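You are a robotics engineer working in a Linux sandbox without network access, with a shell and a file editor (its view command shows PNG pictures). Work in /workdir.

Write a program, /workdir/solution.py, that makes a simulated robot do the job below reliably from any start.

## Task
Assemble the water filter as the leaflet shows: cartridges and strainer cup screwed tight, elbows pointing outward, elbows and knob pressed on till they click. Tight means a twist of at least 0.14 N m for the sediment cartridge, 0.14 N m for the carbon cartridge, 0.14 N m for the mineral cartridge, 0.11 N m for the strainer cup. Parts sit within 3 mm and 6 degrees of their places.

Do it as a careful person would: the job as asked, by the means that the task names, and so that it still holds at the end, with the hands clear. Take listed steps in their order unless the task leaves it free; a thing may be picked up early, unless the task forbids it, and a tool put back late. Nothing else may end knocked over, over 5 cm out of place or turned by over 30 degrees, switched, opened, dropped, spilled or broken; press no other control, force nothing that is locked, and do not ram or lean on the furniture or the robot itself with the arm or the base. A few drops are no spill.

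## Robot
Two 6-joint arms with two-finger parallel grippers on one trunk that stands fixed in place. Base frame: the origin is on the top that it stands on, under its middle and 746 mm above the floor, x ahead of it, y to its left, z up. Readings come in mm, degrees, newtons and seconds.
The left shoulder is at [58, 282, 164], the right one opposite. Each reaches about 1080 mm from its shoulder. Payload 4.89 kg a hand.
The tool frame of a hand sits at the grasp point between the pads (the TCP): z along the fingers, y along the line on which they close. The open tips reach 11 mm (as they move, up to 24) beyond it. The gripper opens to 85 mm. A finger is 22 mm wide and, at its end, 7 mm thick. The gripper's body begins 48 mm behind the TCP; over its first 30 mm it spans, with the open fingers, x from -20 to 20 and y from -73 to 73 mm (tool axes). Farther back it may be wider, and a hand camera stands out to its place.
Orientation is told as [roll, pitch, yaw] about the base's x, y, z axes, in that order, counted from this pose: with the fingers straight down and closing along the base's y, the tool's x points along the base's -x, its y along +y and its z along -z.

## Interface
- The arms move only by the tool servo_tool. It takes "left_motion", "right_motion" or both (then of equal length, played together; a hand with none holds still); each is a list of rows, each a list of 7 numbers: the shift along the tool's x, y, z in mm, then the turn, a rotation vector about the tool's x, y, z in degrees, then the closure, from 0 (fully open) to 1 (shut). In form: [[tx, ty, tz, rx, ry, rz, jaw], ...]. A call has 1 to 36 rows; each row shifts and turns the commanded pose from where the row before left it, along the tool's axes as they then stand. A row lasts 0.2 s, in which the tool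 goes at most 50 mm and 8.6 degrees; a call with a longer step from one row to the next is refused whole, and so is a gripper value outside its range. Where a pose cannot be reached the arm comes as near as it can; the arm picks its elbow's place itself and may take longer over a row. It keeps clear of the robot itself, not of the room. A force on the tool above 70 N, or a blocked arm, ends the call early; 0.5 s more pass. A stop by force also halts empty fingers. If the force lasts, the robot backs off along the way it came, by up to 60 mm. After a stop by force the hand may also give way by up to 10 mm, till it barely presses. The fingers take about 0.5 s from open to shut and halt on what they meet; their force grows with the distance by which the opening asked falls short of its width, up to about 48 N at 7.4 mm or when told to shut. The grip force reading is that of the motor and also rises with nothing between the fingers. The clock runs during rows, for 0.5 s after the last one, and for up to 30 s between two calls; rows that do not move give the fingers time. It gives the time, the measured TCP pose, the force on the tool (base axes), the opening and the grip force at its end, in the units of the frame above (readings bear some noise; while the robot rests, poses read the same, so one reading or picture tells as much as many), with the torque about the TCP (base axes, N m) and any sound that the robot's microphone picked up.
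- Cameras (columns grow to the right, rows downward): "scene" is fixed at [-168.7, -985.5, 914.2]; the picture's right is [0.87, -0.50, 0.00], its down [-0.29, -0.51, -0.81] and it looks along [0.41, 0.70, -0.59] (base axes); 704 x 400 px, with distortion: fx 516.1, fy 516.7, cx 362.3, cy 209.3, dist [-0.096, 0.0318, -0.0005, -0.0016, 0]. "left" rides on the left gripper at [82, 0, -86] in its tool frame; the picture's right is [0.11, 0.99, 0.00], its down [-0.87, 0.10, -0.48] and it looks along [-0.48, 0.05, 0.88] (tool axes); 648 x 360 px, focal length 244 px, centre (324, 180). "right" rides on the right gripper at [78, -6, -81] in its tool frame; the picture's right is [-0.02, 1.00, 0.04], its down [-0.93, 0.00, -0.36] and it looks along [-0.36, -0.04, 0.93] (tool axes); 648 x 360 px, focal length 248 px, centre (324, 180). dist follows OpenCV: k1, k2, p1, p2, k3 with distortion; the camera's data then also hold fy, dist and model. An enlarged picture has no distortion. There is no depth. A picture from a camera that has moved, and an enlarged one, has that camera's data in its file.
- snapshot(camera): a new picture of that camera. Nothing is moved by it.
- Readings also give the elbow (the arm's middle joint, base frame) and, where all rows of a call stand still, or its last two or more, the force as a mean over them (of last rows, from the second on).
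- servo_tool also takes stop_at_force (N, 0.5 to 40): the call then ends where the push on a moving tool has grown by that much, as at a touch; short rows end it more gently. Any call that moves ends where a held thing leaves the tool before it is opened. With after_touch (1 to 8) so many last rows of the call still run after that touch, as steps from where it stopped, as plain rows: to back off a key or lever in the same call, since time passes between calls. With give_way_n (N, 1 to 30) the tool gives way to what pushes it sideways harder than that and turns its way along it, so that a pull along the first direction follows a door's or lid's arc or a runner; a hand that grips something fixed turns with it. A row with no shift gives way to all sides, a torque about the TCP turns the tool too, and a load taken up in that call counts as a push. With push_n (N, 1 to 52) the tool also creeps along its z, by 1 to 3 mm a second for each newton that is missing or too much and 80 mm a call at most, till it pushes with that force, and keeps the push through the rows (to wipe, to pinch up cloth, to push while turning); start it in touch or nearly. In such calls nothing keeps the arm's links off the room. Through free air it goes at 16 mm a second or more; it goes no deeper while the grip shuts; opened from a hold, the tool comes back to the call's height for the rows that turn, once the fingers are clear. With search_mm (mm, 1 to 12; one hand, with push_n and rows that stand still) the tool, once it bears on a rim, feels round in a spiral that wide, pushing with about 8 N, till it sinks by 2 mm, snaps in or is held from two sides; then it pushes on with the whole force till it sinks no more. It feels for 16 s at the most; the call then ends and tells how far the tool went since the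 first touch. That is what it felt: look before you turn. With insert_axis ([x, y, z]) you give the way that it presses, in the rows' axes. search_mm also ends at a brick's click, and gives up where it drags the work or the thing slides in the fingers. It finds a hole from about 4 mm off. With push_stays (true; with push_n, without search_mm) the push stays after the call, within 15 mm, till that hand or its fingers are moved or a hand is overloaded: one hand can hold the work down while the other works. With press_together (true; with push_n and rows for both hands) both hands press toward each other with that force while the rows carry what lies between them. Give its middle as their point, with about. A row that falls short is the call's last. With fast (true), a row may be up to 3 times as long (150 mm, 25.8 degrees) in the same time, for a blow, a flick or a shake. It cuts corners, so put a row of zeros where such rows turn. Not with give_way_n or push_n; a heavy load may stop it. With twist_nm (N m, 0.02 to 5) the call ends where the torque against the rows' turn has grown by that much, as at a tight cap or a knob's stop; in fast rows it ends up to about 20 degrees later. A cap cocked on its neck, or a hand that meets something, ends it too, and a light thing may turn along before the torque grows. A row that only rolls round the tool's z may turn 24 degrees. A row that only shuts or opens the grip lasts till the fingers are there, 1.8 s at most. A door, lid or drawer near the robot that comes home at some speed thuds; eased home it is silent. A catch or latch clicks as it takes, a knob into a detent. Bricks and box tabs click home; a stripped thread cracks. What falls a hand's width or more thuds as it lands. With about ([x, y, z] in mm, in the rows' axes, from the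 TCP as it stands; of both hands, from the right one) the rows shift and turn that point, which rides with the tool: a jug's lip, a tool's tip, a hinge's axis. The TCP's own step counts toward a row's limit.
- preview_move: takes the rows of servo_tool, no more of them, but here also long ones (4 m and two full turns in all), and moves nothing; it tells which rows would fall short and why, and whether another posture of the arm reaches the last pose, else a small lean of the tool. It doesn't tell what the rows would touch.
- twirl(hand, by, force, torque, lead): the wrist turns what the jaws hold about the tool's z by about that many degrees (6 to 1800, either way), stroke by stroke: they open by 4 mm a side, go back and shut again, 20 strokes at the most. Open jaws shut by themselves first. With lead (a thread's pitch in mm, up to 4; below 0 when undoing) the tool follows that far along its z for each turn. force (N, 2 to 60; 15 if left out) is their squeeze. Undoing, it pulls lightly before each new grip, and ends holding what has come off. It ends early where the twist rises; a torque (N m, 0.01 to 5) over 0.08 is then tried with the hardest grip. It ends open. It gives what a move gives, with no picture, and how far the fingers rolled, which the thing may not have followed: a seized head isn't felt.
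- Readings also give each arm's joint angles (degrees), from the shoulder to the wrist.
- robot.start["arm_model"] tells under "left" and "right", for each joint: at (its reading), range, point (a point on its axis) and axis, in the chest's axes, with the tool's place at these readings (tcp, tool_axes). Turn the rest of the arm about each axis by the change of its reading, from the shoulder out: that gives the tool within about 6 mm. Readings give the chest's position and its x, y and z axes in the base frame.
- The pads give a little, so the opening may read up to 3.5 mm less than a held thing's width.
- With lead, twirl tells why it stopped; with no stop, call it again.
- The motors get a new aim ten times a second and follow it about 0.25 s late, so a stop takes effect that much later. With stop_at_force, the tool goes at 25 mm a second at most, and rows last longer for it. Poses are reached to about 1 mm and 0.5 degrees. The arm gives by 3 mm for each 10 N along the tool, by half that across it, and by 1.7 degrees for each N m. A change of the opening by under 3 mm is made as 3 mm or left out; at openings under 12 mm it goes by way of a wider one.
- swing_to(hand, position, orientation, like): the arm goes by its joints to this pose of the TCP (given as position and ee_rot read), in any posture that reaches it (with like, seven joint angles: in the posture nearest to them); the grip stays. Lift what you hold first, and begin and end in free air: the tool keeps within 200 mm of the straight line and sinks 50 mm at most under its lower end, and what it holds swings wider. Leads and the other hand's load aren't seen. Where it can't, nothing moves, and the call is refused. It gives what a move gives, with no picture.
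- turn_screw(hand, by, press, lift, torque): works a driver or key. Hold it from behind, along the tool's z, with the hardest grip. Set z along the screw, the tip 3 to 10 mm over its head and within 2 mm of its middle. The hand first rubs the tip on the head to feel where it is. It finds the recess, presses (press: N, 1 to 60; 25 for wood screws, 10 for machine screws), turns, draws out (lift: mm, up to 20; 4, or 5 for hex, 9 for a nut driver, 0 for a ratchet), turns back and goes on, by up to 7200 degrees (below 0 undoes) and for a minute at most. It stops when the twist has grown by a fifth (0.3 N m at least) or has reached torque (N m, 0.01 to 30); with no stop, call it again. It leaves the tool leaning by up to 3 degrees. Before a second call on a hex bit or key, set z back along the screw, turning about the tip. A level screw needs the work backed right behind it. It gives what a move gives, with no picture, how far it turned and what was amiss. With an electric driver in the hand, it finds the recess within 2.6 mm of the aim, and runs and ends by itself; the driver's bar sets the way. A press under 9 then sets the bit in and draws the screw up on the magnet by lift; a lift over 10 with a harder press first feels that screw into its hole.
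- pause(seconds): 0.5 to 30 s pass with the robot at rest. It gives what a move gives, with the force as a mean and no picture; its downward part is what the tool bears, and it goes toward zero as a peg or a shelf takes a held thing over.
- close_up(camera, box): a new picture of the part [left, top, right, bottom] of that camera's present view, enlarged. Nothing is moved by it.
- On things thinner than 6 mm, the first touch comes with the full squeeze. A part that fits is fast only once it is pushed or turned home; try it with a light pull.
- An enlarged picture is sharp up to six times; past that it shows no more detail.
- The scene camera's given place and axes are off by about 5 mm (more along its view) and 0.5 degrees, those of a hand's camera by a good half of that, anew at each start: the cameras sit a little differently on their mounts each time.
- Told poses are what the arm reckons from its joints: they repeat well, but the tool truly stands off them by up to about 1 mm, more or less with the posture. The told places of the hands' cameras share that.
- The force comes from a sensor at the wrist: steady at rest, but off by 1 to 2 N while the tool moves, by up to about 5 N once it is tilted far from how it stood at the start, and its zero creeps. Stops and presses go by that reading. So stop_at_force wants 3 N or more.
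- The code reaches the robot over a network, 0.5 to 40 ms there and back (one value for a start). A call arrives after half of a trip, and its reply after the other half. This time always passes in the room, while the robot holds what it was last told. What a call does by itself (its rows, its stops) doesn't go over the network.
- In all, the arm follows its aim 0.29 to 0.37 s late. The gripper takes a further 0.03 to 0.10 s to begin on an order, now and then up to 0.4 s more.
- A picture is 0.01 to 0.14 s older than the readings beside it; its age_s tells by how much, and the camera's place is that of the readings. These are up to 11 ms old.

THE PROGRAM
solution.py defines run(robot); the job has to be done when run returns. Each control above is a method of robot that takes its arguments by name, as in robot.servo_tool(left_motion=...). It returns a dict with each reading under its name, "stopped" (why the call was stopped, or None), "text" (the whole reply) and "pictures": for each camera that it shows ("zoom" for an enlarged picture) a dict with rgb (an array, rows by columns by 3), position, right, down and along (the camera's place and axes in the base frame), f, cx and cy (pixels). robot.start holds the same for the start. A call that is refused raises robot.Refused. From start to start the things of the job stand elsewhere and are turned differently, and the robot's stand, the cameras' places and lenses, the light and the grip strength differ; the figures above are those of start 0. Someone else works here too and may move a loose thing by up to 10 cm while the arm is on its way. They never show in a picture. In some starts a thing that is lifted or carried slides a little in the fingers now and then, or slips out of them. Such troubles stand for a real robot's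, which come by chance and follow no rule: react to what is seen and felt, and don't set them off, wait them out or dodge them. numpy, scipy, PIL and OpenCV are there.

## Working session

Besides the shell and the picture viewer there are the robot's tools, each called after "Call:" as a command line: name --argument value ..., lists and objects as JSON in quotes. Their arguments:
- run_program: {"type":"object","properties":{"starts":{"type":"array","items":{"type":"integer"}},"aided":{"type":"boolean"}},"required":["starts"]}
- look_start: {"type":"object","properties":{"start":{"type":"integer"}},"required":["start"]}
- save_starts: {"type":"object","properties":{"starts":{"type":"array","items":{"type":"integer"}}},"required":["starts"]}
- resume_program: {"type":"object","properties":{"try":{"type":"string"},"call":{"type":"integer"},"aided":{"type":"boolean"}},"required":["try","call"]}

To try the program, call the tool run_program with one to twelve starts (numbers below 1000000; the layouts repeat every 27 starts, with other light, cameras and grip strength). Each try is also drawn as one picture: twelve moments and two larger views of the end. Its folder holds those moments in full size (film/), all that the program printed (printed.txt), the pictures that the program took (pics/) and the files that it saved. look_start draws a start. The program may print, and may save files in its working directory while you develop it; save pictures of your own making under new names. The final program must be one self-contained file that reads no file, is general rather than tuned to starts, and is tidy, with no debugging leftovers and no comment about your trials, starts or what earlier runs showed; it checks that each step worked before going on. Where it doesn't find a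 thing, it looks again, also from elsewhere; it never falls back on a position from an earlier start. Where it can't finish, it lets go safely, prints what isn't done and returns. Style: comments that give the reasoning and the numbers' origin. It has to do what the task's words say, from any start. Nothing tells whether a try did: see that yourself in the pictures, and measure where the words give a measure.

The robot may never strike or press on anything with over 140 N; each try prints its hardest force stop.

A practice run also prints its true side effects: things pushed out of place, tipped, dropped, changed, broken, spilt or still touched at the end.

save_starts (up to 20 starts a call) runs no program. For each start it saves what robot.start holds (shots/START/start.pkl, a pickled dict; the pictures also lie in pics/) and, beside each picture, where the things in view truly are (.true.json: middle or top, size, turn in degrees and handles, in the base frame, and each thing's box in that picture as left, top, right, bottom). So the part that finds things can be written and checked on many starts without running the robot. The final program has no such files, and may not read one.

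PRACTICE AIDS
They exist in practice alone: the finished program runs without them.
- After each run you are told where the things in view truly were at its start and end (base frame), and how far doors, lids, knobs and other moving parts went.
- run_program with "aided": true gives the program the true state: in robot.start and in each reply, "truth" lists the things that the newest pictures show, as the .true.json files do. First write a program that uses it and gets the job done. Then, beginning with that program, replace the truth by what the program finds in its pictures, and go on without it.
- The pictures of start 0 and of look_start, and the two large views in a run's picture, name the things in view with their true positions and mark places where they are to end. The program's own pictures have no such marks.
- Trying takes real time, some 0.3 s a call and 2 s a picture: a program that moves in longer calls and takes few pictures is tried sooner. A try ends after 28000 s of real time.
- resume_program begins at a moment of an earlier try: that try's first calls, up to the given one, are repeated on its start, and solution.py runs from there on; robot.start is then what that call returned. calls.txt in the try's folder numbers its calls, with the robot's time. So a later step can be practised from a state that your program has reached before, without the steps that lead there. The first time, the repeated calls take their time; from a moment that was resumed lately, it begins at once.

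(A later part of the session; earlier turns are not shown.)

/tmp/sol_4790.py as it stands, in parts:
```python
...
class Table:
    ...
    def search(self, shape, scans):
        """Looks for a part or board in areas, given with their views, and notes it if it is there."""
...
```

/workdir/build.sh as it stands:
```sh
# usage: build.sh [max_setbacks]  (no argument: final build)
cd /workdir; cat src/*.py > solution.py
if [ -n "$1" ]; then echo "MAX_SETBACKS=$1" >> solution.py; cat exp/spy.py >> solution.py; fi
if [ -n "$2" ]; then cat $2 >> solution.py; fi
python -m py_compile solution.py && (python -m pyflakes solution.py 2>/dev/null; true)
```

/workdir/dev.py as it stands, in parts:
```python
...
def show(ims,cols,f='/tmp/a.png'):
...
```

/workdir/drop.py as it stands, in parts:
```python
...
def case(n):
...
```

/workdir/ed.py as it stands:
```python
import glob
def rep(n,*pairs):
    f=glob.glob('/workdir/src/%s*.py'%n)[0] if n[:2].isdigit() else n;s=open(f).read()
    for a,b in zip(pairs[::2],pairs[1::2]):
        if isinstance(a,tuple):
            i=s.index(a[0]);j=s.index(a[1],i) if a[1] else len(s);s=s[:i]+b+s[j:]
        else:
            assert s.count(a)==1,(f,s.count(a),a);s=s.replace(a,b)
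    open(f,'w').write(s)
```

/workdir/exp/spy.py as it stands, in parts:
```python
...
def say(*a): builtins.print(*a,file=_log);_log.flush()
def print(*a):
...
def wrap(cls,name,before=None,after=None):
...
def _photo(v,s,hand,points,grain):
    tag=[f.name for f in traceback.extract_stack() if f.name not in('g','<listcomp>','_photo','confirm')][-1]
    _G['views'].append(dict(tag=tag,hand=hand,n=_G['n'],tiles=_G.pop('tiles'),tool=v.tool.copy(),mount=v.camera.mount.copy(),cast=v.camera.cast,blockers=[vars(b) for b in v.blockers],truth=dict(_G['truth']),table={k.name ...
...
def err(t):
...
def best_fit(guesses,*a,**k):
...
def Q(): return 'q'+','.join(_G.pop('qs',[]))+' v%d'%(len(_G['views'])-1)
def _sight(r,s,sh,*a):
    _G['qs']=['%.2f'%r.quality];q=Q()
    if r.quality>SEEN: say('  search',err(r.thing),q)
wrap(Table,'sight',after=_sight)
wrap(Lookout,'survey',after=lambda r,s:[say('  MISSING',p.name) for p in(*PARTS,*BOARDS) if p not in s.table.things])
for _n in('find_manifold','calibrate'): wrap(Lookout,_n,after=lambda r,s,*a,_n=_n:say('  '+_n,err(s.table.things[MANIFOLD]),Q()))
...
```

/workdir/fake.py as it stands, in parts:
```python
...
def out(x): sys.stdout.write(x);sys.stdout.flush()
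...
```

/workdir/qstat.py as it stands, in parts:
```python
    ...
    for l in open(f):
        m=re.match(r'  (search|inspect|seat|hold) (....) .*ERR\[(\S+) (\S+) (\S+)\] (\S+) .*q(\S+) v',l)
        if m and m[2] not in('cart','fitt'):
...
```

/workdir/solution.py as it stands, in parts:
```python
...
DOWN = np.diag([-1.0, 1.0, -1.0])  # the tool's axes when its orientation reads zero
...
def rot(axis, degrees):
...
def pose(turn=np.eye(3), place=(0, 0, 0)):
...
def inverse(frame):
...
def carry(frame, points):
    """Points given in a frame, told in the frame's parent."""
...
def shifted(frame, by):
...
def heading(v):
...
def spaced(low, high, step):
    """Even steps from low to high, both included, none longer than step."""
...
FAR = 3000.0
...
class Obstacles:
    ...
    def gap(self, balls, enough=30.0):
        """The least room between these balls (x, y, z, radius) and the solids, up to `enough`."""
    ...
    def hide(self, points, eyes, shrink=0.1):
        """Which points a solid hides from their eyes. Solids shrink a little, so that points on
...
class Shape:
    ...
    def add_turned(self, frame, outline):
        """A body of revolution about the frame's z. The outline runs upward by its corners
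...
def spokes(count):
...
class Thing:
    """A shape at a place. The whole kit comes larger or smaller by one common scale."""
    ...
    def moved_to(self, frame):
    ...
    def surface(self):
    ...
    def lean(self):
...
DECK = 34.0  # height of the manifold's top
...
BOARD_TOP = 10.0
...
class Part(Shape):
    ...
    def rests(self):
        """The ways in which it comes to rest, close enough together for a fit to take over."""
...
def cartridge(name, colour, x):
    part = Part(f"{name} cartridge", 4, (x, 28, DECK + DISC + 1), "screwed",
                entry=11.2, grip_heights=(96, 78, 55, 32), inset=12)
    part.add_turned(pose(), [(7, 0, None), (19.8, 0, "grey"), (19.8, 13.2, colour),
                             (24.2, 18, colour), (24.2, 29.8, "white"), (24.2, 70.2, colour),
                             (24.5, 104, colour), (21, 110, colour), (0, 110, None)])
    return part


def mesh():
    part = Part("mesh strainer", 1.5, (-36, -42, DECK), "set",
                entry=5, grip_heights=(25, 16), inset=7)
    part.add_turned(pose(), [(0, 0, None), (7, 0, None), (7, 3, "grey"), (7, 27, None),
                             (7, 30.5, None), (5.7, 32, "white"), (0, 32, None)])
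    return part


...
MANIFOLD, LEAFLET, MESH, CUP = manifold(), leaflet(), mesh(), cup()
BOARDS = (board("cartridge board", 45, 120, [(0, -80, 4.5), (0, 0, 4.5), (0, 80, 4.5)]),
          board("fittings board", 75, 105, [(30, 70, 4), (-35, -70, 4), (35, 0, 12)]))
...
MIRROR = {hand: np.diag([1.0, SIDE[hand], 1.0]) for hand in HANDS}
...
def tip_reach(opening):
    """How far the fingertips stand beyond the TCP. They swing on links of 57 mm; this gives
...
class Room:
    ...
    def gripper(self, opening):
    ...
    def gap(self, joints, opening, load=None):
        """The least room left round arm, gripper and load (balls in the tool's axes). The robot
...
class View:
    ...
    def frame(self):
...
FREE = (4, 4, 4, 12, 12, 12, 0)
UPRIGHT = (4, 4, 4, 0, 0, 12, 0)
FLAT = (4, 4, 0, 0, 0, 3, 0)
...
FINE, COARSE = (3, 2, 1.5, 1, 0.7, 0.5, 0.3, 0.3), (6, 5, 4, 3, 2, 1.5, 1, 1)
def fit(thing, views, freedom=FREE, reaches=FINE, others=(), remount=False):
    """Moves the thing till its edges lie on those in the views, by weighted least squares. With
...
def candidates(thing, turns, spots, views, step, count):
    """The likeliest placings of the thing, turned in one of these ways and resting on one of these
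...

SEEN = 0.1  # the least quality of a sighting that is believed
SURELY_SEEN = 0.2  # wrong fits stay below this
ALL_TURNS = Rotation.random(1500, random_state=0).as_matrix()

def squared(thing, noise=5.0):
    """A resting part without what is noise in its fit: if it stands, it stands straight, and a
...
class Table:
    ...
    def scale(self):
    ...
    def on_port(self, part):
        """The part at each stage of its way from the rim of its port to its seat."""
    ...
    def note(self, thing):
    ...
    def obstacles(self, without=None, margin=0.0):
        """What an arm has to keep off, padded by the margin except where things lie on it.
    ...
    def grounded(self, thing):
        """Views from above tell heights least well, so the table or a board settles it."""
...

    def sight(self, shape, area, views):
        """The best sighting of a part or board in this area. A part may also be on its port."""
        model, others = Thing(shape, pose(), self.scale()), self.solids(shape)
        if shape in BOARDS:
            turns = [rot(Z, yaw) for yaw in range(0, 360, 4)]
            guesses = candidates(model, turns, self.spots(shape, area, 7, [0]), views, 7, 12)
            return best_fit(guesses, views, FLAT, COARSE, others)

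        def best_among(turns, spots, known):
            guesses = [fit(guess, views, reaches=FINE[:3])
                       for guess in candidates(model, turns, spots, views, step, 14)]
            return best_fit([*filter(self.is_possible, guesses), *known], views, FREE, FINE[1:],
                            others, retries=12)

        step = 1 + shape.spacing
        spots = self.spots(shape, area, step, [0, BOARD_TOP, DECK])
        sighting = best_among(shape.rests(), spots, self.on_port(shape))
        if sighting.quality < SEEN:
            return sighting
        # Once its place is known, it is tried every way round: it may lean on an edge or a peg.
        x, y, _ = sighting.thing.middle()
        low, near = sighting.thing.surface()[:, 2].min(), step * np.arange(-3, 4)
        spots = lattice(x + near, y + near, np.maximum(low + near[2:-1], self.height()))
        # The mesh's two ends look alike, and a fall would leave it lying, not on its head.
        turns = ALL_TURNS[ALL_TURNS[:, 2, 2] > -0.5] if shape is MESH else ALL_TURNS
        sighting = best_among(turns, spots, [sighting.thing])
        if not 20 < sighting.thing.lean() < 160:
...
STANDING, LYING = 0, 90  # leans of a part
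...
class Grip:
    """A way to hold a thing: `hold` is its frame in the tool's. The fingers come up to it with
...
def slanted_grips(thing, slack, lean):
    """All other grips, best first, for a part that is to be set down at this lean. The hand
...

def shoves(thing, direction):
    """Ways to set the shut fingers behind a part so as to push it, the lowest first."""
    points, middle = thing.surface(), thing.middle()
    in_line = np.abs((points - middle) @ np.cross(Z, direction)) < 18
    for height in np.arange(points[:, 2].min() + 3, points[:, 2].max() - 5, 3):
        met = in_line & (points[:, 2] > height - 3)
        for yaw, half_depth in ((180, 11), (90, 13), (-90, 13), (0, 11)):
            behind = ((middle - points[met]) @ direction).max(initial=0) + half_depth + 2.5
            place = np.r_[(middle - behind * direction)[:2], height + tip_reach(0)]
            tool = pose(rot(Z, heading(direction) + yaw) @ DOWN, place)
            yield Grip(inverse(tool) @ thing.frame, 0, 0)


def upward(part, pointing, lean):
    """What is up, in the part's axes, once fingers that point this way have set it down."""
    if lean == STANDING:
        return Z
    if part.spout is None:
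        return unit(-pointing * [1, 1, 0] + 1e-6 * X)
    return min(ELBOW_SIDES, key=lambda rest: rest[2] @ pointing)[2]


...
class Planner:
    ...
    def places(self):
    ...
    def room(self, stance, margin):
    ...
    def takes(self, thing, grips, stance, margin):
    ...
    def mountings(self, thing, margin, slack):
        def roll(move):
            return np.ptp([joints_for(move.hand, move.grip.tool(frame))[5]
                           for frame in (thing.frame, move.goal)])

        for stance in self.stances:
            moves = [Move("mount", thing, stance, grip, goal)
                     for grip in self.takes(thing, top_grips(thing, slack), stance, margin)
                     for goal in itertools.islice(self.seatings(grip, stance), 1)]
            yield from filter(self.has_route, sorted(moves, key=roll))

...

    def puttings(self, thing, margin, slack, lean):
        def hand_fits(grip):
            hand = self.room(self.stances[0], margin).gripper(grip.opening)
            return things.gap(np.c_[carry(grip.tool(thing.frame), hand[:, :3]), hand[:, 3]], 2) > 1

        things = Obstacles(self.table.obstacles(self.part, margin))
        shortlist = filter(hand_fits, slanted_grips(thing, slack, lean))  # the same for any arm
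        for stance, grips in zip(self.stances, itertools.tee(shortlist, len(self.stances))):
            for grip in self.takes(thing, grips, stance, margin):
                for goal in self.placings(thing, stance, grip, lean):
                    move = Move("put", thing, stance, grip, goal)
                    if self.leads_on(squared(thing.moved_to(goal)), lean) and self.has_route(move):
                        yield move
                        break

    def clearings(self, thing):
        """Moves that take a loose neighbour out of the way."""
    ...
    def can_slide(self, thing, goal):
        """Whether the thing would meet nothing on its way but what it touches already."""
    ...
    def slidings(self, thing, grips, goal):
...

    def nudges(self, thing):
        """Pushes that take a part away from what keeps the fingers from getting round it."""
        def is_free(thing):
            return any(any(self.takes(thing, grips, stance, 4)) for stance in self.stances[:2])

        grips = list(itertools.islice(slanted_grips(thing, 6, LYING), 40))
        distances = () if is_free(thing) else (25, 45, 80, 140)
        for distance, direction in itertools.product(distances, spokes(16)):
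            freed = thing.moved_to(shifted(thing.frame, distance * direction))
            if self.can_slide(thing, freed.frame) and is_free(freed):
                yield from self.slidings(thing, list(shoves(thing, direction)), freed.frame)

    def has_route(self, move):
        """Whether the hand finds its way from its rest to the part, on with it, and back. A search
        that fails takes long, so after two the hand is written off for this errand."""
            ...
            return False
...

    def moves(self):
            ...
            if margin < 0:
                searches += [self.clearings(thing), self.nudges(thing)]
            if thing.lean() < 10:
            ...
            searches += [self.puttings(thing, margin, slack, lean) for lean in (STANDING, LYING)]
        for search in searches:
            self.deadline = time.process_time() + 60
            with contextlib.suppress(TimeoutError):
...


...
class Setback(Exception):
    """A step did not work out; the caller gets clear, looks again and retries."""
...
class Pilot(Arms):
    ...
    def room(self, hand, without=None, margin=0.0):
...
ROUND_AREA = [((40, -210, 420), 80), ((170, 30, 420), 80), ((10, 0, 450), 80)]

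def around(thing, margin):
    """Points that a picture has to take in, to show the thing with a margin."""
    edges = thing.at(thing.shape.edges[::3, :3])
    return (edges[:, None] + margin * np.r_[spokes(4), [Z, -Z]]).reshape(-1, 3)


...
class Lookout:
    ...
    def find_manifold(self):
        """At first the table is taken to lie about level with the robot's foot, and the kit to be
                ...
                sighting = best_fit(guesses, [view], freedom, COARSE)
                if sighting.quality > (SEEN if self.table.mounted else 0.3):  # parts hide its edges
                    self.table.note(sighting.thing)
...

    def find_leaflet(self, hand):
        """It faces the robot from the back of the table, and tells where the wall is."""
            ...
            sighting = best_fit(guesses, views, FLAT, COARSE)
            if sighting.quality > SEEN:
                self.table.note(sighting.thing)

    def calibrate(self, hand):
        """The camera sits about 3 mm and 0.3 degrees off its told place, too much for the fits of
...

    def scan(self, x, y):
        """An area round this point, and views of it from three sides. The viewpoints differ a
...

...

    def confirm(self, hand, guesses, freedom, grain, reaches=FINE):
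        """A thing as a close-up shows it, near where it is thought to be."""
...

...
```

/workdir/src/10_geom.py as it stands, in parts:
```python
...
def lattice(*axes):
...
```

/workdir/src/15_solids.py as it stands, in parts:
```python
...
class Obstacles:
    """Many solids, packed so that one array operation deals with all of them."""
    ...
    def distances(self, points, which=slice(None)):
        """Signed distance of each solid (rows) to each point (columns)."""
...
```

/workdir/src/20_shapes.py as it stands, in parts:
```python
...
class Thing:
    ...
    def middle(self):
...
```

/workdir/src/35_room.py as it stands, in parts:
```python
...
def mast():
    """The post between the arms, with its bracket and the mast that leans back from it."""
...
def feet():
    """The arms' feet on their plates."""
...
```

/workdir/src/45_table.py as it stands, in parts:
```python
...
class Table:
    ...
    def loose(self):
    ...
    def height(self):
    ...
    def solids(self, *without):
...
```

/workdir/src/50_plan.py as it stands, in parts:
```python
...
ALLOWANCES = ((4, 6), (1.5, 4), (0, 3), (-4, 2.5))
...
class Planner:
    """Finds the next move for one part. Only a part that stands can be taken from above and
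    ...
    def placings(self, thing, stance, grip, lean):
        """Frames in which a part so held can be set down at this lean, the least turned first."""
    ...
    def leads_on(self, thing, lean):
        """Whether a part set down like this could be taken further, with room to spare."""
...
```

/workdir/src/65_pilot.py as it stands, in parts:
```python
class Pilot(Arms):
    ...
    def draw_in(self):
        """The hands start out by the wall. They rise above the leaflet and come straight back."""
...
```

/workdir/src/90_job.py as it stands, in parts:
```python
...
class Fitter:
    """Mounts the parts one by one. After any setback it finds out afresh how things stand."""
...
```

```bash
cd /workdir && grep -H '  search \(carb\|blue\|mine\|sedi\|mesh\)' runs/0{18,19,21}_start*/log.txt | python -c "
import sys,re,numpy as np
for l in sys.stdin:
    m=re.search(r'ERR\[(\S+) (\S+) (\S+)\]',l)
    if m and np.linalg.norm([float(x) for x in m.groups()])>15: print(l[5:].replace('/log.txt:  search','').strip())
"; grep -H 'hold flow.*q0\.1\|hold stra.*q0\.1.,0\.1\|inspect stra.*q0\.1\|inspect mani.*q0\.1' runs/0{18,19,21}_start*/log.txt | cut -c6-160
```

```text
018_start11 sedi [327.0 -25.9 77.2] lean176.4 ERR[71.0 -257.9 53.2] 86.4 q0.17 v22
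018_start11 mesh [193.5 241.3 4.1] lean94.0 ERR[-46.5 577.3 -11.9] 94.0 q0.19 v30
018_start16 mine [302.2 -44.3 72.7] lean175.5 ERR[121.2 -230.3 49.7] 84.5 q0.30 v22
018_start20 mine [380.6 -42.1 83.9] lean173.2 ERR[146.6 -189.1 54.9] 75.2 q0.31 v30
018_start20 blue [196.9 -47.0 50.5] lean91.0 ERR[-238.8 144.4 44.5] -1.0 q0.31 v84
018_start20 blue [195.0 -47.7 45.6] lean89.5 ERR[-288.9 159.9 39.6] -2.5 q0.35 v124
018_start6 mesh [269.2 -50.5 50.2] lean16.5 ERR[-196.8 203.5 32.2] 16.5 q0.13 v22
019_start13 carb [314.4 -21.8 72.3] lean177.1 ERR[-46.6 -184.8 49.3] 87.1 q0.31 v22
019_start13 carb [320.5 -19.6 74.0] lean172.3 ERR[-40.5 -182.6 51.0] 82.3 q0.29 v44
019_start22 sedi [12.3 -33.7 44.8] lean77.0 ERR[-280.7 -235.7 16.8] -13.0 q0.11 v22
021_start15 carb [307.4 -28.8 81.0] lean174.1 ERR[-73.6 -252.8 51.0] 84.1 q0.23 v22
021_start18 carb [407.3 37.4 63.2] lean13.7 ERR[27.3 -291.6 40.2] -76.3 q0.17 v22
021_start18 mesh [394.9 296.1 -4.8] lean99.0 ERR[-101.1 408.1 -10.8] 99.0 q0.16 v28
021_start23 carb [281.3 31.2 69.2] lean171.2 ERR[-131.7 -273.8 54.2] 81.2 q0.30 v22
021_start25 sedi [261.8 70.1 88.0] lean171.2 ERR[-7.2 -89.9 67.0] 81.2 q0.35 v22
021_start25 carb [329.7 66.7 89.7] lean165.6 ERR[-146.3 -110.3 68.7] 75.6 q0.24 v22
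021_start25 blue [12.3 48.1 25.6] lean122.4 ERR[-456.5 203.1 9.0] 30.4 q0.25 v116
021_start25 blue [413.7 294.6 24.3] lean159.9 ERR[-51.9 448.7 10.1] 67.9 q0.16 v131
021_start25 blue [416.7 277.5 18.7] lean94.4 ERR[-48.4 431.0 4.9] 2.4 q0.19 v154
021_start26 sedi [379.5 3.0 54.5] lean125.3 ERR[50.5 -232.0 30.5] 44.3 q0.16 v22
021_start26 carb [328.7 19.4 66.4] lean96.8 ERR[-98.3 -236.6 48.4] 6.8 q0.21 v44
021_start26 carb [321.8 0.6 74.8] lean180.0 ERR[-165.2 -171.4 55.8] 90.0 q0.29 v63
021_start26 carb [323.2 7.7 80.7] lean180.0 ERR[-96.8 368.7 30.7] 180.0 q0.37 v76
021_start26 carb [325.9 7.5 78.4] lean10.7 ERR[-87.1 367.5 28.4] 10.7 q0.25 v99
018_start1/log.txt:  inspect stra [339.3 -439.6 16.4] lean91.7 ERR[0.3 0.4 -0.6] -0.3 q0.19 v71
018_start20/log.txt:  hold flow [341.7 -106.4 93.2] lean0.3 ERR[-0.3 -1.4 1.2] 0.3 d[-0.1 -0.2 0.2][0.5 0.2 0.7] q0.13 v144
019_start3/log.txt:  inspect mani [288.4 1.6 19.6] lean0.0 ERR[-0.6 -0.4 0.2] yaw-0.7 s0.996/0.996 q0.18 v56
019_start3/log.txt:  inspect mani [288.2 1.5 19.6] lean0.0 ERR[-0.8 0.5 0.2] yaw-0.7 s0.996/0.996 q0.18 v99
019_start7/log.txt:  hold flow [340.5 96.0 90.0] lean1.0 ERR[2.5 0.0 5.0] 1.0 d[1.2 -0.4 0.1][-0.5 -0.7 -0.0] q0.19 v92
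```

```bash
cd /workdir && export OMP_NUM_THREADS=1 OPENBLAS_NUM_THREADS=1; cat > dv.py <<'EOF'
from drop import *
def sketch(T,p,w=130,n=260):
    c=T.things[p].middle();g=np.linspace(w,-w,n);P=lattice(c[0]+g,c[1]+g,[0]);im=np.full((n*n,3),235,'u1')
    for z in(3,8,14,22,30,35,40,46,55,70,100,140):
        for sh,sol in [(k,t.solids()) for k,t in T.things.items()]+[(None,mast()+feet())]:
            m=np.any([Obstacles([s]).distances(P+(z+T.height())*Z)[0]<0 for s in sol],0)
            im[m]=(255-2*(z%100),0,0) if sh is p else (0,120,200) if sh in T.loose() else 215-1.4*z
    im=im.reshape(n,n,3);im[:2]=0;im[:,:2]=0;return im
if __name__=='__main__': show([sketch(*case(int(a))[:2]) for a in sys.argv[1:]],5)
EOF
python dv.py 3 35 39 51 55 67 70 71 77
```

```text
(no output)
```

View /tmp/a.png

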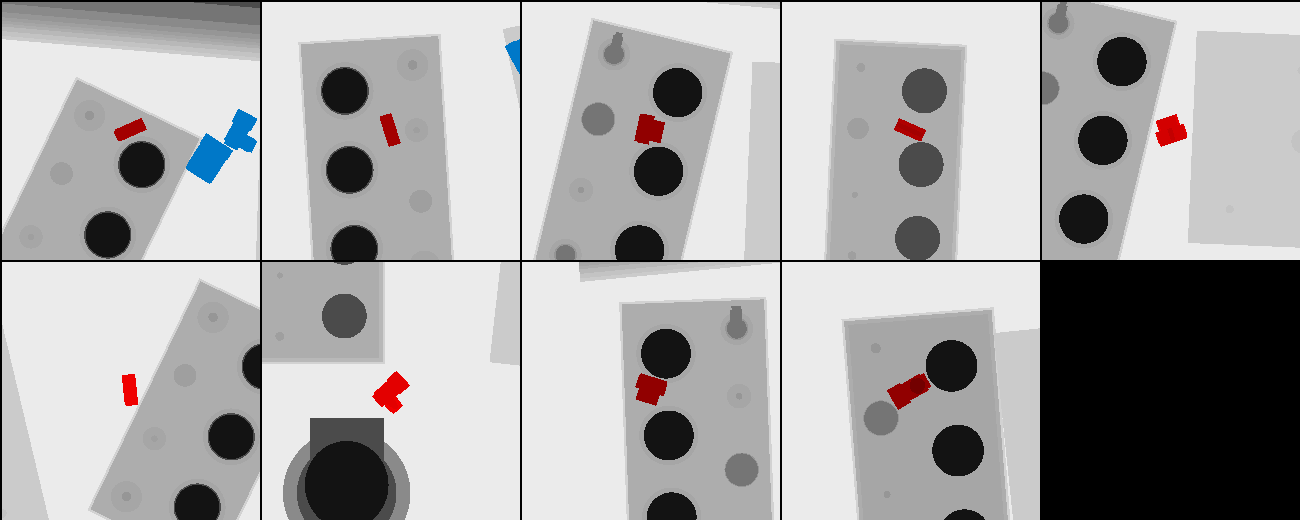

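```bash
cd /workdir && export OMP_NUM_THREADS=1 OPENBLAS_NUM_THREADS=1; cat > /tmp/e4.py <<'EOF'
import sys; sys.path.insert(0,'/workdir')
from ed import rep
rep('25',('    part.add_turned(pose(), [(0, 0, None), (7, 0, None), (7, 3','    return part'),
'''    part.add_turned(pose(), [(0, 0, "white"), (5.7, 0, None), (7, 1.4, "white"), (7, 5, "grey"),
                             (7, 27, "white"), (7, 30.6, None), (5.7, 32, "white"), (0, 32, None)])
''')
rep('50',('def shoves','def upward'),'''def shoves(thing, direction):
    """Ways to set the shut fingers behind a part so as to push it, the lowest first."""
    points, across = thing.surface(), np.cross(Z, direction)
    heights = np.arange(points[:, 2].min() + 3, points[:, 2].max() - 5, 3)
    for aside, height in itertools.product((0, 7, -7), heights):
        middle = thing.middle() + aside * across
        met = (points[:, 2] > height - 3) & (np.abs((points - middle) @ across) < 18)
        for yaw, half_depth in ((180, 11), (90, 13), (-90, 13), (0, 11)):
            behind = ((middle - points[met]) @ direction).max(initial=0) + half_depth + 2.5
            place = np.r_[(middle - behind * direction)[:2], height + tip_reach(0)]
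            tool = pose(rot(Z, heading(direction) + yaw) @ DOWN, place)
            yield Grip(inverse(tool) @ thing.frame, 0, 0)


''',
('    def nudges','    def has_route'),'''    def nudges(self, thing, distances, is_better):
        """Pushes that take a part to a better place."""
        for distance, direction in itertools.product(distances, spokes(16)):
            pushed = thing.moved_to(shifted(thing.frame, distance * direction))
            if self.can_slide(thing, pushed.frame) and is_better(pushed):
                yield from self.slidings(thing, list(shoves(thing, direction)), pushed.frame)

    def freeings(self, thing):
        """Pushes that take a part away from what keeps the fingers from getting round it."""
        def is_free(thing):
            return any(any(self.takes(thing, grips, stance, 4)) for stance in self.stances[:2])

        grips = list(itertools.islice(slanted_grips(thing, 6, LYING), 40))
        if not is_free(thing):
            yield from self.nudges(thing, (25, 45, 80, 140), is_free)

    def last_resorts(self, thing):
        """Any push that takes the part farther from the nearest tall things."""
        def crowding(thing):
            return np.exp(-others.distances([thing.middle() + 20 * Z]) / 40).sum()

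        others = Obstacles(self.table.solids(self.part, *BOARDS) + mast())
        return self.nudges(thing, (80, 45, 25, 12), lambda pushed: crowding(pushed) < crowding(thing))

''',
'''self.clearings(thing), self.nudges(thing)]''','''self.clearings(thing), self.freeings(thing)]''',
'''        for search in searches:
''','''        for search in [*searches, self.last_resorts(thing)]:
''')
rep('45','''SEEN = 0.1  # the least quality of a sighting that is believed
SURELY_SEEN = 0.2  # wrong fits stay below this
''','''# Qualities of a sighting. In close-ups a true fit has about 0.35, a wrong one about 0.1.
GLIMPSED, SEEN, SURELY_SEEN = 0.08, 0.15, 0.22
''',
('    def sight(',''),'''    def sight_board(self, board, area, views):
        turns = [rot(Z, yaw) for yaw in range(0, 360, 4)]
        model, spots = Thing(board, pose(), self.scale()), self.spots(board, area, 7, [0])
        guesses = candidates(model, turns, spots, views, 7, 12)
        return best_fit(guesses, views, FLAT, COARSE, self.solids(board))

    def best_among(self, part, turns, spots, views, known):
        model = Thing(part, pose(), self.scale())
        guesses = [fit(guess, views, reaches=FINE[:3])
                   for guess in candidates(model, turns, spots, views, part.spacing + 1, 14)]
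        guesses = [*filter(self.is_possible, guesses), *known] or guesses[:1]
        return best_fit(guesses, views, FREE, FINE[1:], self.solids(part), retries=12)

    def sight(self, part, area, views, ruled_out=()):
        """The best sighting of a part that rests in this area or sits on its port, but for the
        surroundings of the things that are ruled out."""
        def is_open(places):
            gaps = [np.linalg.norm((places - thing.middle())[..., :2], axis=-1) for thing in ruled_out]
            return np.min([*gaps, 0 * places[..., 0] + FAR], axis=0) > CLOSE_RANGE

        spots = self.spots(part, area, part.spacing + 1, [0, BOARD_TOP, DECK])
        known = [thing for thing in self.on_port(part) if is_open(thing.middle())]
        return self.best_among(part, part.rests(), spots[is_open(spots)], views, known)

    def sight_closely(self, thing, views):
        """Once a part's place is known, it is tried every way round: it may lean on something."""
        part, (x, y, _), step = thing.shape, thing.middle(), thing.shape.spacing + 1
        near = step * np.arange(-4, 5)
        heights = np.maximum(thing.surface()[:, 2].min() + near[3:-2], self.height())
        spots = lattice(x + near, y + near, heights)
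        # The mesh's two ends are alike, so it is never on its head.
        for turns in (part.rests(), ALL_TURNS[(ALL_TURNS[:, 2, 2] > -0.3) | (part is not MESH)]):
            sighting = self.best_among(part, turns, spots, views, [thing])
            thing = sighting.thing
        if not 20 < thing.lean() < 160:
            # What seems to stand askew more likely stands straight, unless that fits much worse.
            rival = best_fit([squared(thing, 20)], views, UPRIGHT, FINE, self.solids(part), 6)
            sighting = rival if rival.weight > 0.85 * sighting.weight else sighting
        sighting.thing = self.grounded(squared(sighting.thing))
        return sighting
''','''ALL_TURNS = Rot''','''CLOSE_RANGE = 20.0  # how far round a glimpse a close look settles the matter
ALL_TURNS = Rot''')
rep('70','''

def around(''','''ROUND_PART = [((-120, 20, 320), 0), ((50, -120, 320), 80), ((60, 120, 320), 80), ((0, 0, 340), 80),
              ((-70, -100, 320), 40), ((-60, 120, 320), -20), ((130, 0, 320), 80)]


def around(''',
'''(SEEN if self.table.mounted else 0.3):  # parts hide its edges''','''(SEEN if self.table.mounted else 0.3):  # parts hide its edges''',
'''            if sighting.quality > SEEN:
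                self.table.note(sighting.thing)

    def calibrate''','''            if sighting.quality > GLIMPSED:
                self.table.note(sighting.thing)

    def calibrate''',
('    def scan(','    def confirm'),'''    def hand_for(self, y):
        """The hand on this side of the manifold, ready to measure."""
        hand = "left" if y > self.table.things[MANIFOLD].frame[1, 3] else "right"
        if hand not in self.calibrated:
            self.calibrate(hand)
        if LEAFLET not in self.table.things:
            self.find_leaflet(hand)
        return hand

    def scan(self, x, y):
        """An area round this point, and views of it from three sides. The viewpoints differ a
        little from one time to the next, so that a bad glint or shadow does not come back."""
        middle = np.r_[self.dice.uniform(-15, 15, 2) + (x, y), 0]
        area = middle[:2] + np.array([(-290, -230), (270, 230)])
        views = self.tour(self.hand_for(y), middle, ROUND_AREA, lattice(*area.T, [0]), 0.65)
        return area, list(views)

    def examine(self, glimpse):
        """From afar, a disc or a board's edge can pass for a part; in three close-ups it can't."""
        thing, middle = glimpse.thing, glimpse.thing.middle()
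        hand, others = self.hand_for(middle[1]), Obstacles(self.table.solids(thing.shape))
        stations = [(eye, yaw) for eye, yaw in ROUND_PART + ROUND_AREA
                    if not others.hide(middle[None], middle + MIRROR[hand] @ eye)[0]]
        tour = self.tour(hand, middle, stations, around(thing, 12), 0.2 + thing.shape.spacing / 20)
        views = list(itertools.islice(tour, 3))
        return self.table.sight_closely(thing, views) if views else glimpse

    def sightings(self, part, scans, ruled_out):
        """Looks closely at the likeliest places in the scans, one after the other."""
        while scans:
            glimpses = [self.table.sight(part, *scan, ruled_out) for scan in scans]
            glimpse = max(glimpses, key=lambda sighting: sighting.weight)
            if glimpse.quality < GLIMPSED:
                return
            ruled_out.append(glimpse.thing)
            yield self.examine(glimpse)

    def survey(self):
        """Finds all loose things afresh: first beside the manifold, then what is still in doubt
        where it was last, from other viewpoints and farther out."""
        table, loose = self.table, self.table.loose()
        qualities, ruled_out = collections.defaultdict(lambda: SEEN), collections.defaultdict(list)
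        last = {shape: table.things.pop(shape, None) for shape in (*loose, *BOARDS)}
        table.surveyed = False
        self.find_manifold()

        def in_doubt(shapes):
            return (shape for shape in shapes if qualities[shape] < SURELY_SEEN)

        def weigh(sightings):
            for sighting in sightings:
                if sighting.quality > qualities[sighting.thing.shape]:
                    qualities[sighting.thing.shape] = sighting.quality
                    table.note(sighting.thing)
                if sighting.quality > SURELY_SEEN:
                    break

        def rounds():
            y = table.things[MANIFOLD].frame[1, 3]
            yield [(300, y + 225), (300, y - 225)]
            for part in filter(last.get, in_doubt(loose)):
                yield [np.clip(last[part].middle()[:2], (280, -520), (400, 520))]
            yield [(360, y + 90), (360, y - 90)]
            yield [(380, 520), (380, -520)]

        for middles in itertools.takewhile(lambda _: any(in_doubt(loose)), rounds()):
            scans = [(area, views) for area, views in itertools.starmap(self.scan, middles) if views]
            for part in sorted(in_doubt(loose), key=plainness):
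                weigh(itertools.islice(self.sightings(part, scans, ruled_out[part]), 4))
            for board in in_doubt(BOARDS):
                found = [table.sight_board(board, *scan) for scan in scans]
                weigh(sorted(found, key=lambda sighting: sighting.weight)[-1:])
        table.surveyed = True

''',
'''        if sighting.quality < SEEN:
            raise Setback(f"the {held''','''        if sighting.quality < GLIMPSED:
            raise Setback(f"the {held''')
rep('/workdir/exp/spy.py',('def _sight(','wrap(Lookout,\'survey\''),'''def _sight(tag):
    def f(r,s,*a):
        _G['qs']=['%.2f'%r.quality];q=Q()
        if r.quality>GLIMPSED or tag=='close': say('  '+tag,err(r.thing),'w%.0f'%r.weight,q)
    return f
wrap(Table,'sight',after=_sight('search'));wrap(Table,'sight_board',after=_sight('search'));wrap(Table,'sight_closely',after=_sight('close'))
''',"'_photo','confirm')","'_photo','confirm','tour')")
rep('/workdir/qstat.py','(search|','(close|search|')
EOF
python /tmp/e4.py; sh build.sh; awk 'length>100{print FNR": "$0}' solution.py; grep -h 'find_manifold\|  leaflet' runs/0{19,21}_start*/log.txt | awk '{print $1, $(NF-1)}' | sed 's/q.*,/q/' | sort | awk '$1!=p{n=0} n++<4{print} {p=$1}' | tr '\n' ' '; (timeout 400 python drop.py 3 35 39 51 55 > /tmp/f1.txt 2>&1 &  timeout 400 python drop.py 67 70 71 77 > /tmp/f2.txt 2>&1; wait); cat /tmp/f1.txt /tmp/f2.txt
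```

```text
1114:             gaps = [np.linalg.norm((places - thing.middle())[..., :2], axis=-1) for thing in ruled_out]
1438:         return self.nudges(thing, (80, 45, 25, 12), lambda pushed: crowding(pushed) < crowding(thing))
1857:             scans = [(area, views) for area, views in itertools.starmap(self.scan, middles) if views]
find_manifold q0.19 find_manifold q0.19 find_manifold q0.27 find_manifold q0.29 leaflet q0.44 leaflet q0.48 leaflet q0.49 leaflet q0.49 3 [364 -16] z36 FAIL mesh 6s
35 [288 105] z36 FAIL mesh 5s
39 [362  10] z36 FAIL flow 7s
51 [316 122] z36 FAIL mesh 6s
55 [331 -66] z0 FAIL flow 10s
67 [306 108] z0 me:LSLIDELSLIDELlLsL ok 11s
70 [104 -43] z0 FAIL blue 17s
71 [385  94] z36 FAIL flow 12s
77 [271 -80] z36 FAIL red  6s
```

```bash
cd /workdir && export OMP_NUM_THREADS=1 OPENBLAS_NUM_THREADS=1; cat > why.py <<'EOF'
from drop import *
for a in sys.argv[1:]:
    T,p,z=case(int(a));P=Planner(T,lens,p);t=T.things[p];print(a,p.name,'lean %.0f'%t.lean())
    for m,s in ALLOWANCES[1:3]:
        for lean in(0,90):
            G_=list(slanted_grips(t,s,lean));row=[]
            for st in P.stances[:2]:
                tk=list(P.takes(t,G_,st,m));pl=[(g,next(P.placings(t,st,g,lean),None)) for g in tk[:15]];pl=[x for x in pl if x[1] is not None]
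                row.append((len(tk),len(pl),sum(P.leads_on(squared(t.moved_to(f)),lean) for g,f in pl[:3])))
            print(' ',m,lean,len(G_),row)
EOF
python why.py 55 35 77
```

```text
55 flow knob lean 90
  1.5 0 140 [(0, 0, 0), (0, 0, 0)]
  1.5 90 606 [(0, 0, 0), (0, 0, 0)]
  0 0 140 [(0, 0, 0), (0, 0, 0)]
  0 90 606 [(0, 0, 0), (0, 0, 0)]
35 mesh strainer lean 90
  1.5 0 10 [(0, 0, 0), (0, 0, 0)]
  1.5 90 60 [(0, 0, 0), (0, 0, 0)]
  0 0 10 [(0, 0, 0), (0, 0, 0)]
  0 90 60 [(0, 0, 0), (0, 0, 0)]
77 red elbow lean 92
  1.5 0 126 [(0, 0, 0), (0, 0, 0)]
  1.5 90 416 [(0, 0, 0), (0, 0, 0)]
  0 0 126 [(0, 0, 0), (0, 0, 0)]
  0 90 416 [(0, 0, 0), (0, 0, 0)]
```

```bash
cd /workdir && export OMP_NUM_THREADS=1 OPENBLAS_NUM_THREADS=1; cat > /tmp/e5.py <<'EOF'
import sys; sys.path.insert(0,'/workdir')
from ed import rep
rep('50',('def shoves','def upward'),'''def shoves(thing, direction):
    """Ways to set the shut fingers just behind a part so as to push it: upright and low if there
    is room, else leaning, aside or higher up."""
    axes = rot(Z, heading(direction))
    points, middle = thing.surface() @ axes, thing.middle() @ axes
    tips = lattice(spaced(-11, 11, 6), (-13, 0, 13), tip_reach(0) - spaced(0, 38, 6))
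    leans = [np.eye(3), rot(X, 25), rot(X, -25), rot(Y, 25), rot(Y, -25)]
    heights = np.arange(points[:, 2].min() + 2, points[:, 2].max() - 5, 5)
    for lean, aside, height, yaw in itertools.product(leans, (0, 7, -7), heights, (180, 90, -90, 0)):
        turn = lean @ rot(Z, yaw) @ DOWN
        fingers = tips @ turn.T
        place = np.array([0, middle[1] + aside - fingers[fingers[:, 2].argsort()[:15], 1].mean(),
                          height - fingers[:, 2].min()])
        apart = points[:, None] - (fingers + place)
        meet = np.linalg.norm(apart[..., 1:], axis=-1) < 7
        if meet.any():
            tool = pose(axes) @ pose(turn, place + (apart[meet][:, 0].min() - 3) * X)
            yield Grip(inverse(tool) @ thing.frame, 0, 0)


''',
('    def puttings','            for grip in self.takes(thing, grips, stance, margin):\n                for goal'),
'''    def shortlists(self, thing, grips, margin):
        """For each stance, the grips that leave room for the gripper: a test that they share."""
        def has_room(grip):
            hand = self.room(self.stances[0], margin).gripper(grip.opening)
            return things.gap(np.c_[carry(grip.tool(thing.frame), hand[:, :3]), hand[:, 3]], 2) > 1

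        things = Obstacles(self.table.obstacles(self.part, margin))
        return zip(self.stances, itertools.tee(filter(has_room, grips), len(self.stances)))

    def puttings(self, thing, margin, slack, lean):
        for stance, grips in self.shortlists(thing, slanted_grips(thing, slack, lean), margin):
''',
'''        for stance in self.stances:
            for grip in self.takes(thing, grips, stance, 0):
''','''        for stance, shortlist in self.shortlists(thing, grips, 0):
            for grip in self.takes(thing, shortlist, stance, 0):
''','list(shoves(thing, direction))','shoves(thing, direction)',
'''        return self.nudges(thing, (80, 45, 25, 12), lambda pushed: crowding(pushed) < crowding(thing))
''','''        now = crowding(thing)
        return self.nudges(thing, (80, 45, 25, 12), lambda pushed: crowding(pushed) < now)
''')
rep('45','''            gaps = [np.linalg.norm((places - thing.middle())[..., :2], axis=-1) for thing in ruled_out]
            return np.min([*gaps, 0 * places[..., 0] + FAR], axis=0) > CLOSE_RANGE

''','''            gaps = np.linalg.norm(places[..., None, :2] - closed, axis=-1)
            return gaps.min(axis=-1, initial=FAR) > CLOSE_RANGE

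        closed = np.reshape([thing.middle()[:2] for thing in ruled_out], (-1, 2))
''')
rep('70','''            scans = [(area, views) for area, views in itertools.starmap(self.scan, middles) if views]
''','''            scans = [scan for scan in itertools.starmap(self.scan, middles) if scan[1]]
''')
EOF
python /tmp/e5.py; sh build.sh; awk 'length>100{print FNR": "$0}' solution.py; (timeout 500 python drop.py 3 35 39 51 55 > /tmp/f1.txt 2>&1 &  timeout 500 python drop.py 67 70 71 77 83 > /tmp/f2.txt 2>&1; wait); cat /tmp/f1.txt /tmp/f2.txt
```

```text
1257:     for lean, aside, height, yaw in itertools.product(leans, (0, 7, -7), heights, (180, 90, -90, 0)):
3 [364 -16] z36 me:RSLIDERlLsR ok 7s
35 [288 105] z36 me:LSLIDELlLsL ok 6s
39 [362  10] z36 FAIL flow 6s
51 [316 122] z36 FAIL mesh 14s
55 [331 -66] z0 fl:LSLIDERsL ok 8s
67 [306 108] z0 me:LSLIDE[12s]LSLIDELlLsL ok 20s
70 [104 -43] z0 bl:RSLIDE[26s] FAIL blue 55s
71 [385  94] z36 FAIL flow 23s
77 [271 -80] z36 re:RSLIDERSLIDE[9s]RsL ok 16s
83 [ 268 -165] z0 re:Ll me:RSLIDERlRsR ok 11s
```

```bash
cd /workdir && python - <<'EOF'
import sys; sys.path.insert(0,'/workdir')
from ed import rep
rep('50','''    for lean, aside, height, yaw in itertools.product(leans, (0, 7, -7), heights, (180, 90, -90, 0)):
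''','''    yaws = (180, 90, -90, 0)
    for lean, aside, height, yaw in itertools.product(leans, (0, 7, -7), heights, yaws):
''')
EOF
cat > exp/survey.py <<'EOF'
def _run(robot):
    F=Fitter(robot);F.pilot.draw_in();F.lookout.survey()
EOF
sh build.sh 12 exp/mesh.py
```

```text
(no output)
```

Call:
run_program --starts '[23,25,14]' --aided true

```text
start 23: the program ran to its end; ended at 943 s after 564 calls; force stops 0; side effects: none; picture: runs/023_start23/film.png
truly, at the start (base frame, mm): filter manifold middle [289.0, 56.0, 16.0], turned 154.0 degrees; mesh strainer middle [444.0, -153.0, 8.0], turned 127.0 degrees; sediment cartridge middle [248.0, 277.0, 52.0], turned 76.0 degrees; carbon cartridge middle [413.0, 305.0, 15.0], turned 20.0 degrees; mineral cartridge middle [134.0, 250.0, 19.0], turned -109.0 degrees; strainer cup middle [271.0, -155.0, 16.0], turned 168.0 degrees; red elbow middle [211.0, -119.0, 4.0], turned 86.0 degrees; blue elbow middle [428.0, -243.0, 2.0], turned -120.0 degrees; flow knob middle [278.0, -191.0, 13.0], turned -135.0 degrees; water filter leaflet middle [571.0, 66.0, 125.0], turned -84.0 degrees; fittings board middle [309.0, -197.0, 1.0], turned -86.0 degrees
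truly, at the end (base frame, mm): filter manifold middle [289.0, 56.0, 16.0], turned 154.0 degrees; mesh strainer middle [335.0, 76.0, 39.0], turned 74.0 degrees; sediment cartridge middle [248.0, 277.0, 52.0], turned 76.0 degrees; carbon cartridge middle [413.0, 305.0, 15.0], turned 20.0 degrees; mineral cartridge middle [134.0, 250.0, 19.0], turned -109.0 degrees; strainer cup middle [271.0, -155.0, 16.0], turned 168.0 degrees; red elbow middle [211.0, -119.0, 4.0], turned 86.0 degrees; blue elbow middle [428.0, -243.0, 2.0], turned -120.0 degrees; flow knob middle [278.0, -191.0, 13.0], turned -135.0 degrees; water filter leaflet middle [571.0, 66.0, 125.0], turned -84.0 degrees; cartridge board middle [263.0, 299.0, 1.0], turned -83.0 degrees; fittings board middle [309.0, -197.0, 1.0], turned -86.0 degrees

start 25: the program ran to its end; ended at 141 s after 135 calls; force stops 0; side effects: none; picture: runs/023_start25/film.png
truly, at the start (base frame, mm): filter manifold middle [340.0, 46.0, 23.0], turned 2.0 degrees; mesh strainer middle [382.0, -140.0, 23.0], turned 79.0 degrees; sediment cartridge middle [269.0, 160.0, 21.0], turned 64.0 degrees; carbon cartridge middle [476.0, 177.0, 21.0], turned 124.0 degrees; mineral cartridge middle [202.0, 249.0, 63.0], turned 141.0 degrees; strainer cup middle [219.0, -69.0, 14.0], turned -42.0 degrees; red elbow middle [459.0, -219.0, 7.0], turned -168.0 degrees; blue elbow middle [470.0, -151.0, 13.0], turned -146.0 degrees; flow knob middle [296.0, -198.0, 19.0], turned 21.0 degrees; water filter leaflet middle [608.0, -37.0, 129.0], turned -84.0 degrees; cartridge board middle [304.0, 285.0, 6.0], turned -77.0 degrees; fittings board middle [329.0, -193.0, 6.0], turned -83.0 degrees
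truly, at the end (base frame, mm): filter manifold middle [340.0, 46.0, 23.0], turned 2.0 degrees; mesh strainer middle [382.0, -140.0, 23.0], turned 79.0 degrees; sediment cartridge middle [269.0, 160.0, 21.0], turned 64.0 degrees; carbon cartridge middle [476.0, 177.0, 21.0], turned 124.0 degrees; mineral cartridge middle [202.0, 250.0, 63.0], turned 136.0 degrees; strainer cup middle [219.0, -69.0, 14.0], turned -42.0 degrees; red elbow middle [459.0, -219.0, 7.0], turned -168.0 degrees; blue elbow middle [470.0, -151.0, 13.0], turned -146.0 degrees; flow knob middle [296.0, -198.0, 19.0], turned 21.0 degrees; cartridge board middle [304.0, 285.0, 6.0], turned -77.0 degrees
CRASH     ~~~~~~~~~~~^^^^^^^^^^^^^^^^^^^^^^^^^^^^^^^^^^^^^^^^^^^^^^^
  File "solution.py", line 1664, in travel
    raise NoWay(f"the {hand} hand finds no way")
<run_path>.NoWay: the left hand finds no way

start 14: the program ran to its end; ended at 682 s after 409 calls; force stops 0; side effects: none; picture: runs/023_start14/film.png
truly, at the start (base frame, mm): filter manifold middle [337.0, 28.0, 20.0], turned 5.0 degrees; mesh strainer middle [383.0, -183.0, 20.0], turned 13.0 degrees; sediment cartridge middle [355.0, 293.0, 28.0], turned -11.0 degrees; carbon cartridge middle [477.0, 272.0, 19.0], turned 6.0 degrees; mineral cartridge middle [197.0, 141.0, 19.0], turned 78.0 degrees; strainer cup middle [340.0, -72.0, 11.0], turned 54.0 degrees; red elbow middle [477.0, -192.0, 5.0], turned 50.0 degrees; blue elbow middle [336.0, -191.0, 14.0], turned -84.0 degrees; flow knob middle [280.0, -223.0, 17.0], turned -44.0 degrees; water filter leaflet middle [610.0, 93.0, 127.0], turned -84.0 degrees; cartridge board middle [310.0, 265.0, 3.0], turned -88.0 degrees; fittings board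 middle [340.0, -188.0, 3.0], turned -85.0 degrees
truly, at the end (base frame, mm): filter manifold middle [337.0, 28.0, 20.0], turned 5.0 degrees; mesh strainer middle [305.0, -18.0, 45.0], turned 6.0 degrees; sediment cartridge middle [355.0, 293.0, 28.0], turned -11.0 degrees; carbon cartridge middle [477.0, 272.0, 19.0], turned 6.0 degrees; mineral cartridge middle [197.0, 141.0, 19.0], turned 78.0 degrees; strainer cup middle [340.0, -72.0, 11.0], turned 54.0 degrees; red elbow middle [477.0, -192.0, 5.0], turned 50.0 degrees; blue elbow middle [336.0, -191.0, 14.0], turned -84.0 degrees; flow knob middle [280.0, -223.0, 17.0], turned -44.0 degrees; fittings board middle [340.0, -188.0, 3.0], turned -85.0 degrees; cartridge board middle [310.0, 265.0, 3.0], turned -88.0 degrees; water filter leaflet middle [610.0, 93.0, 127.0], turned -84.0 degrees
```

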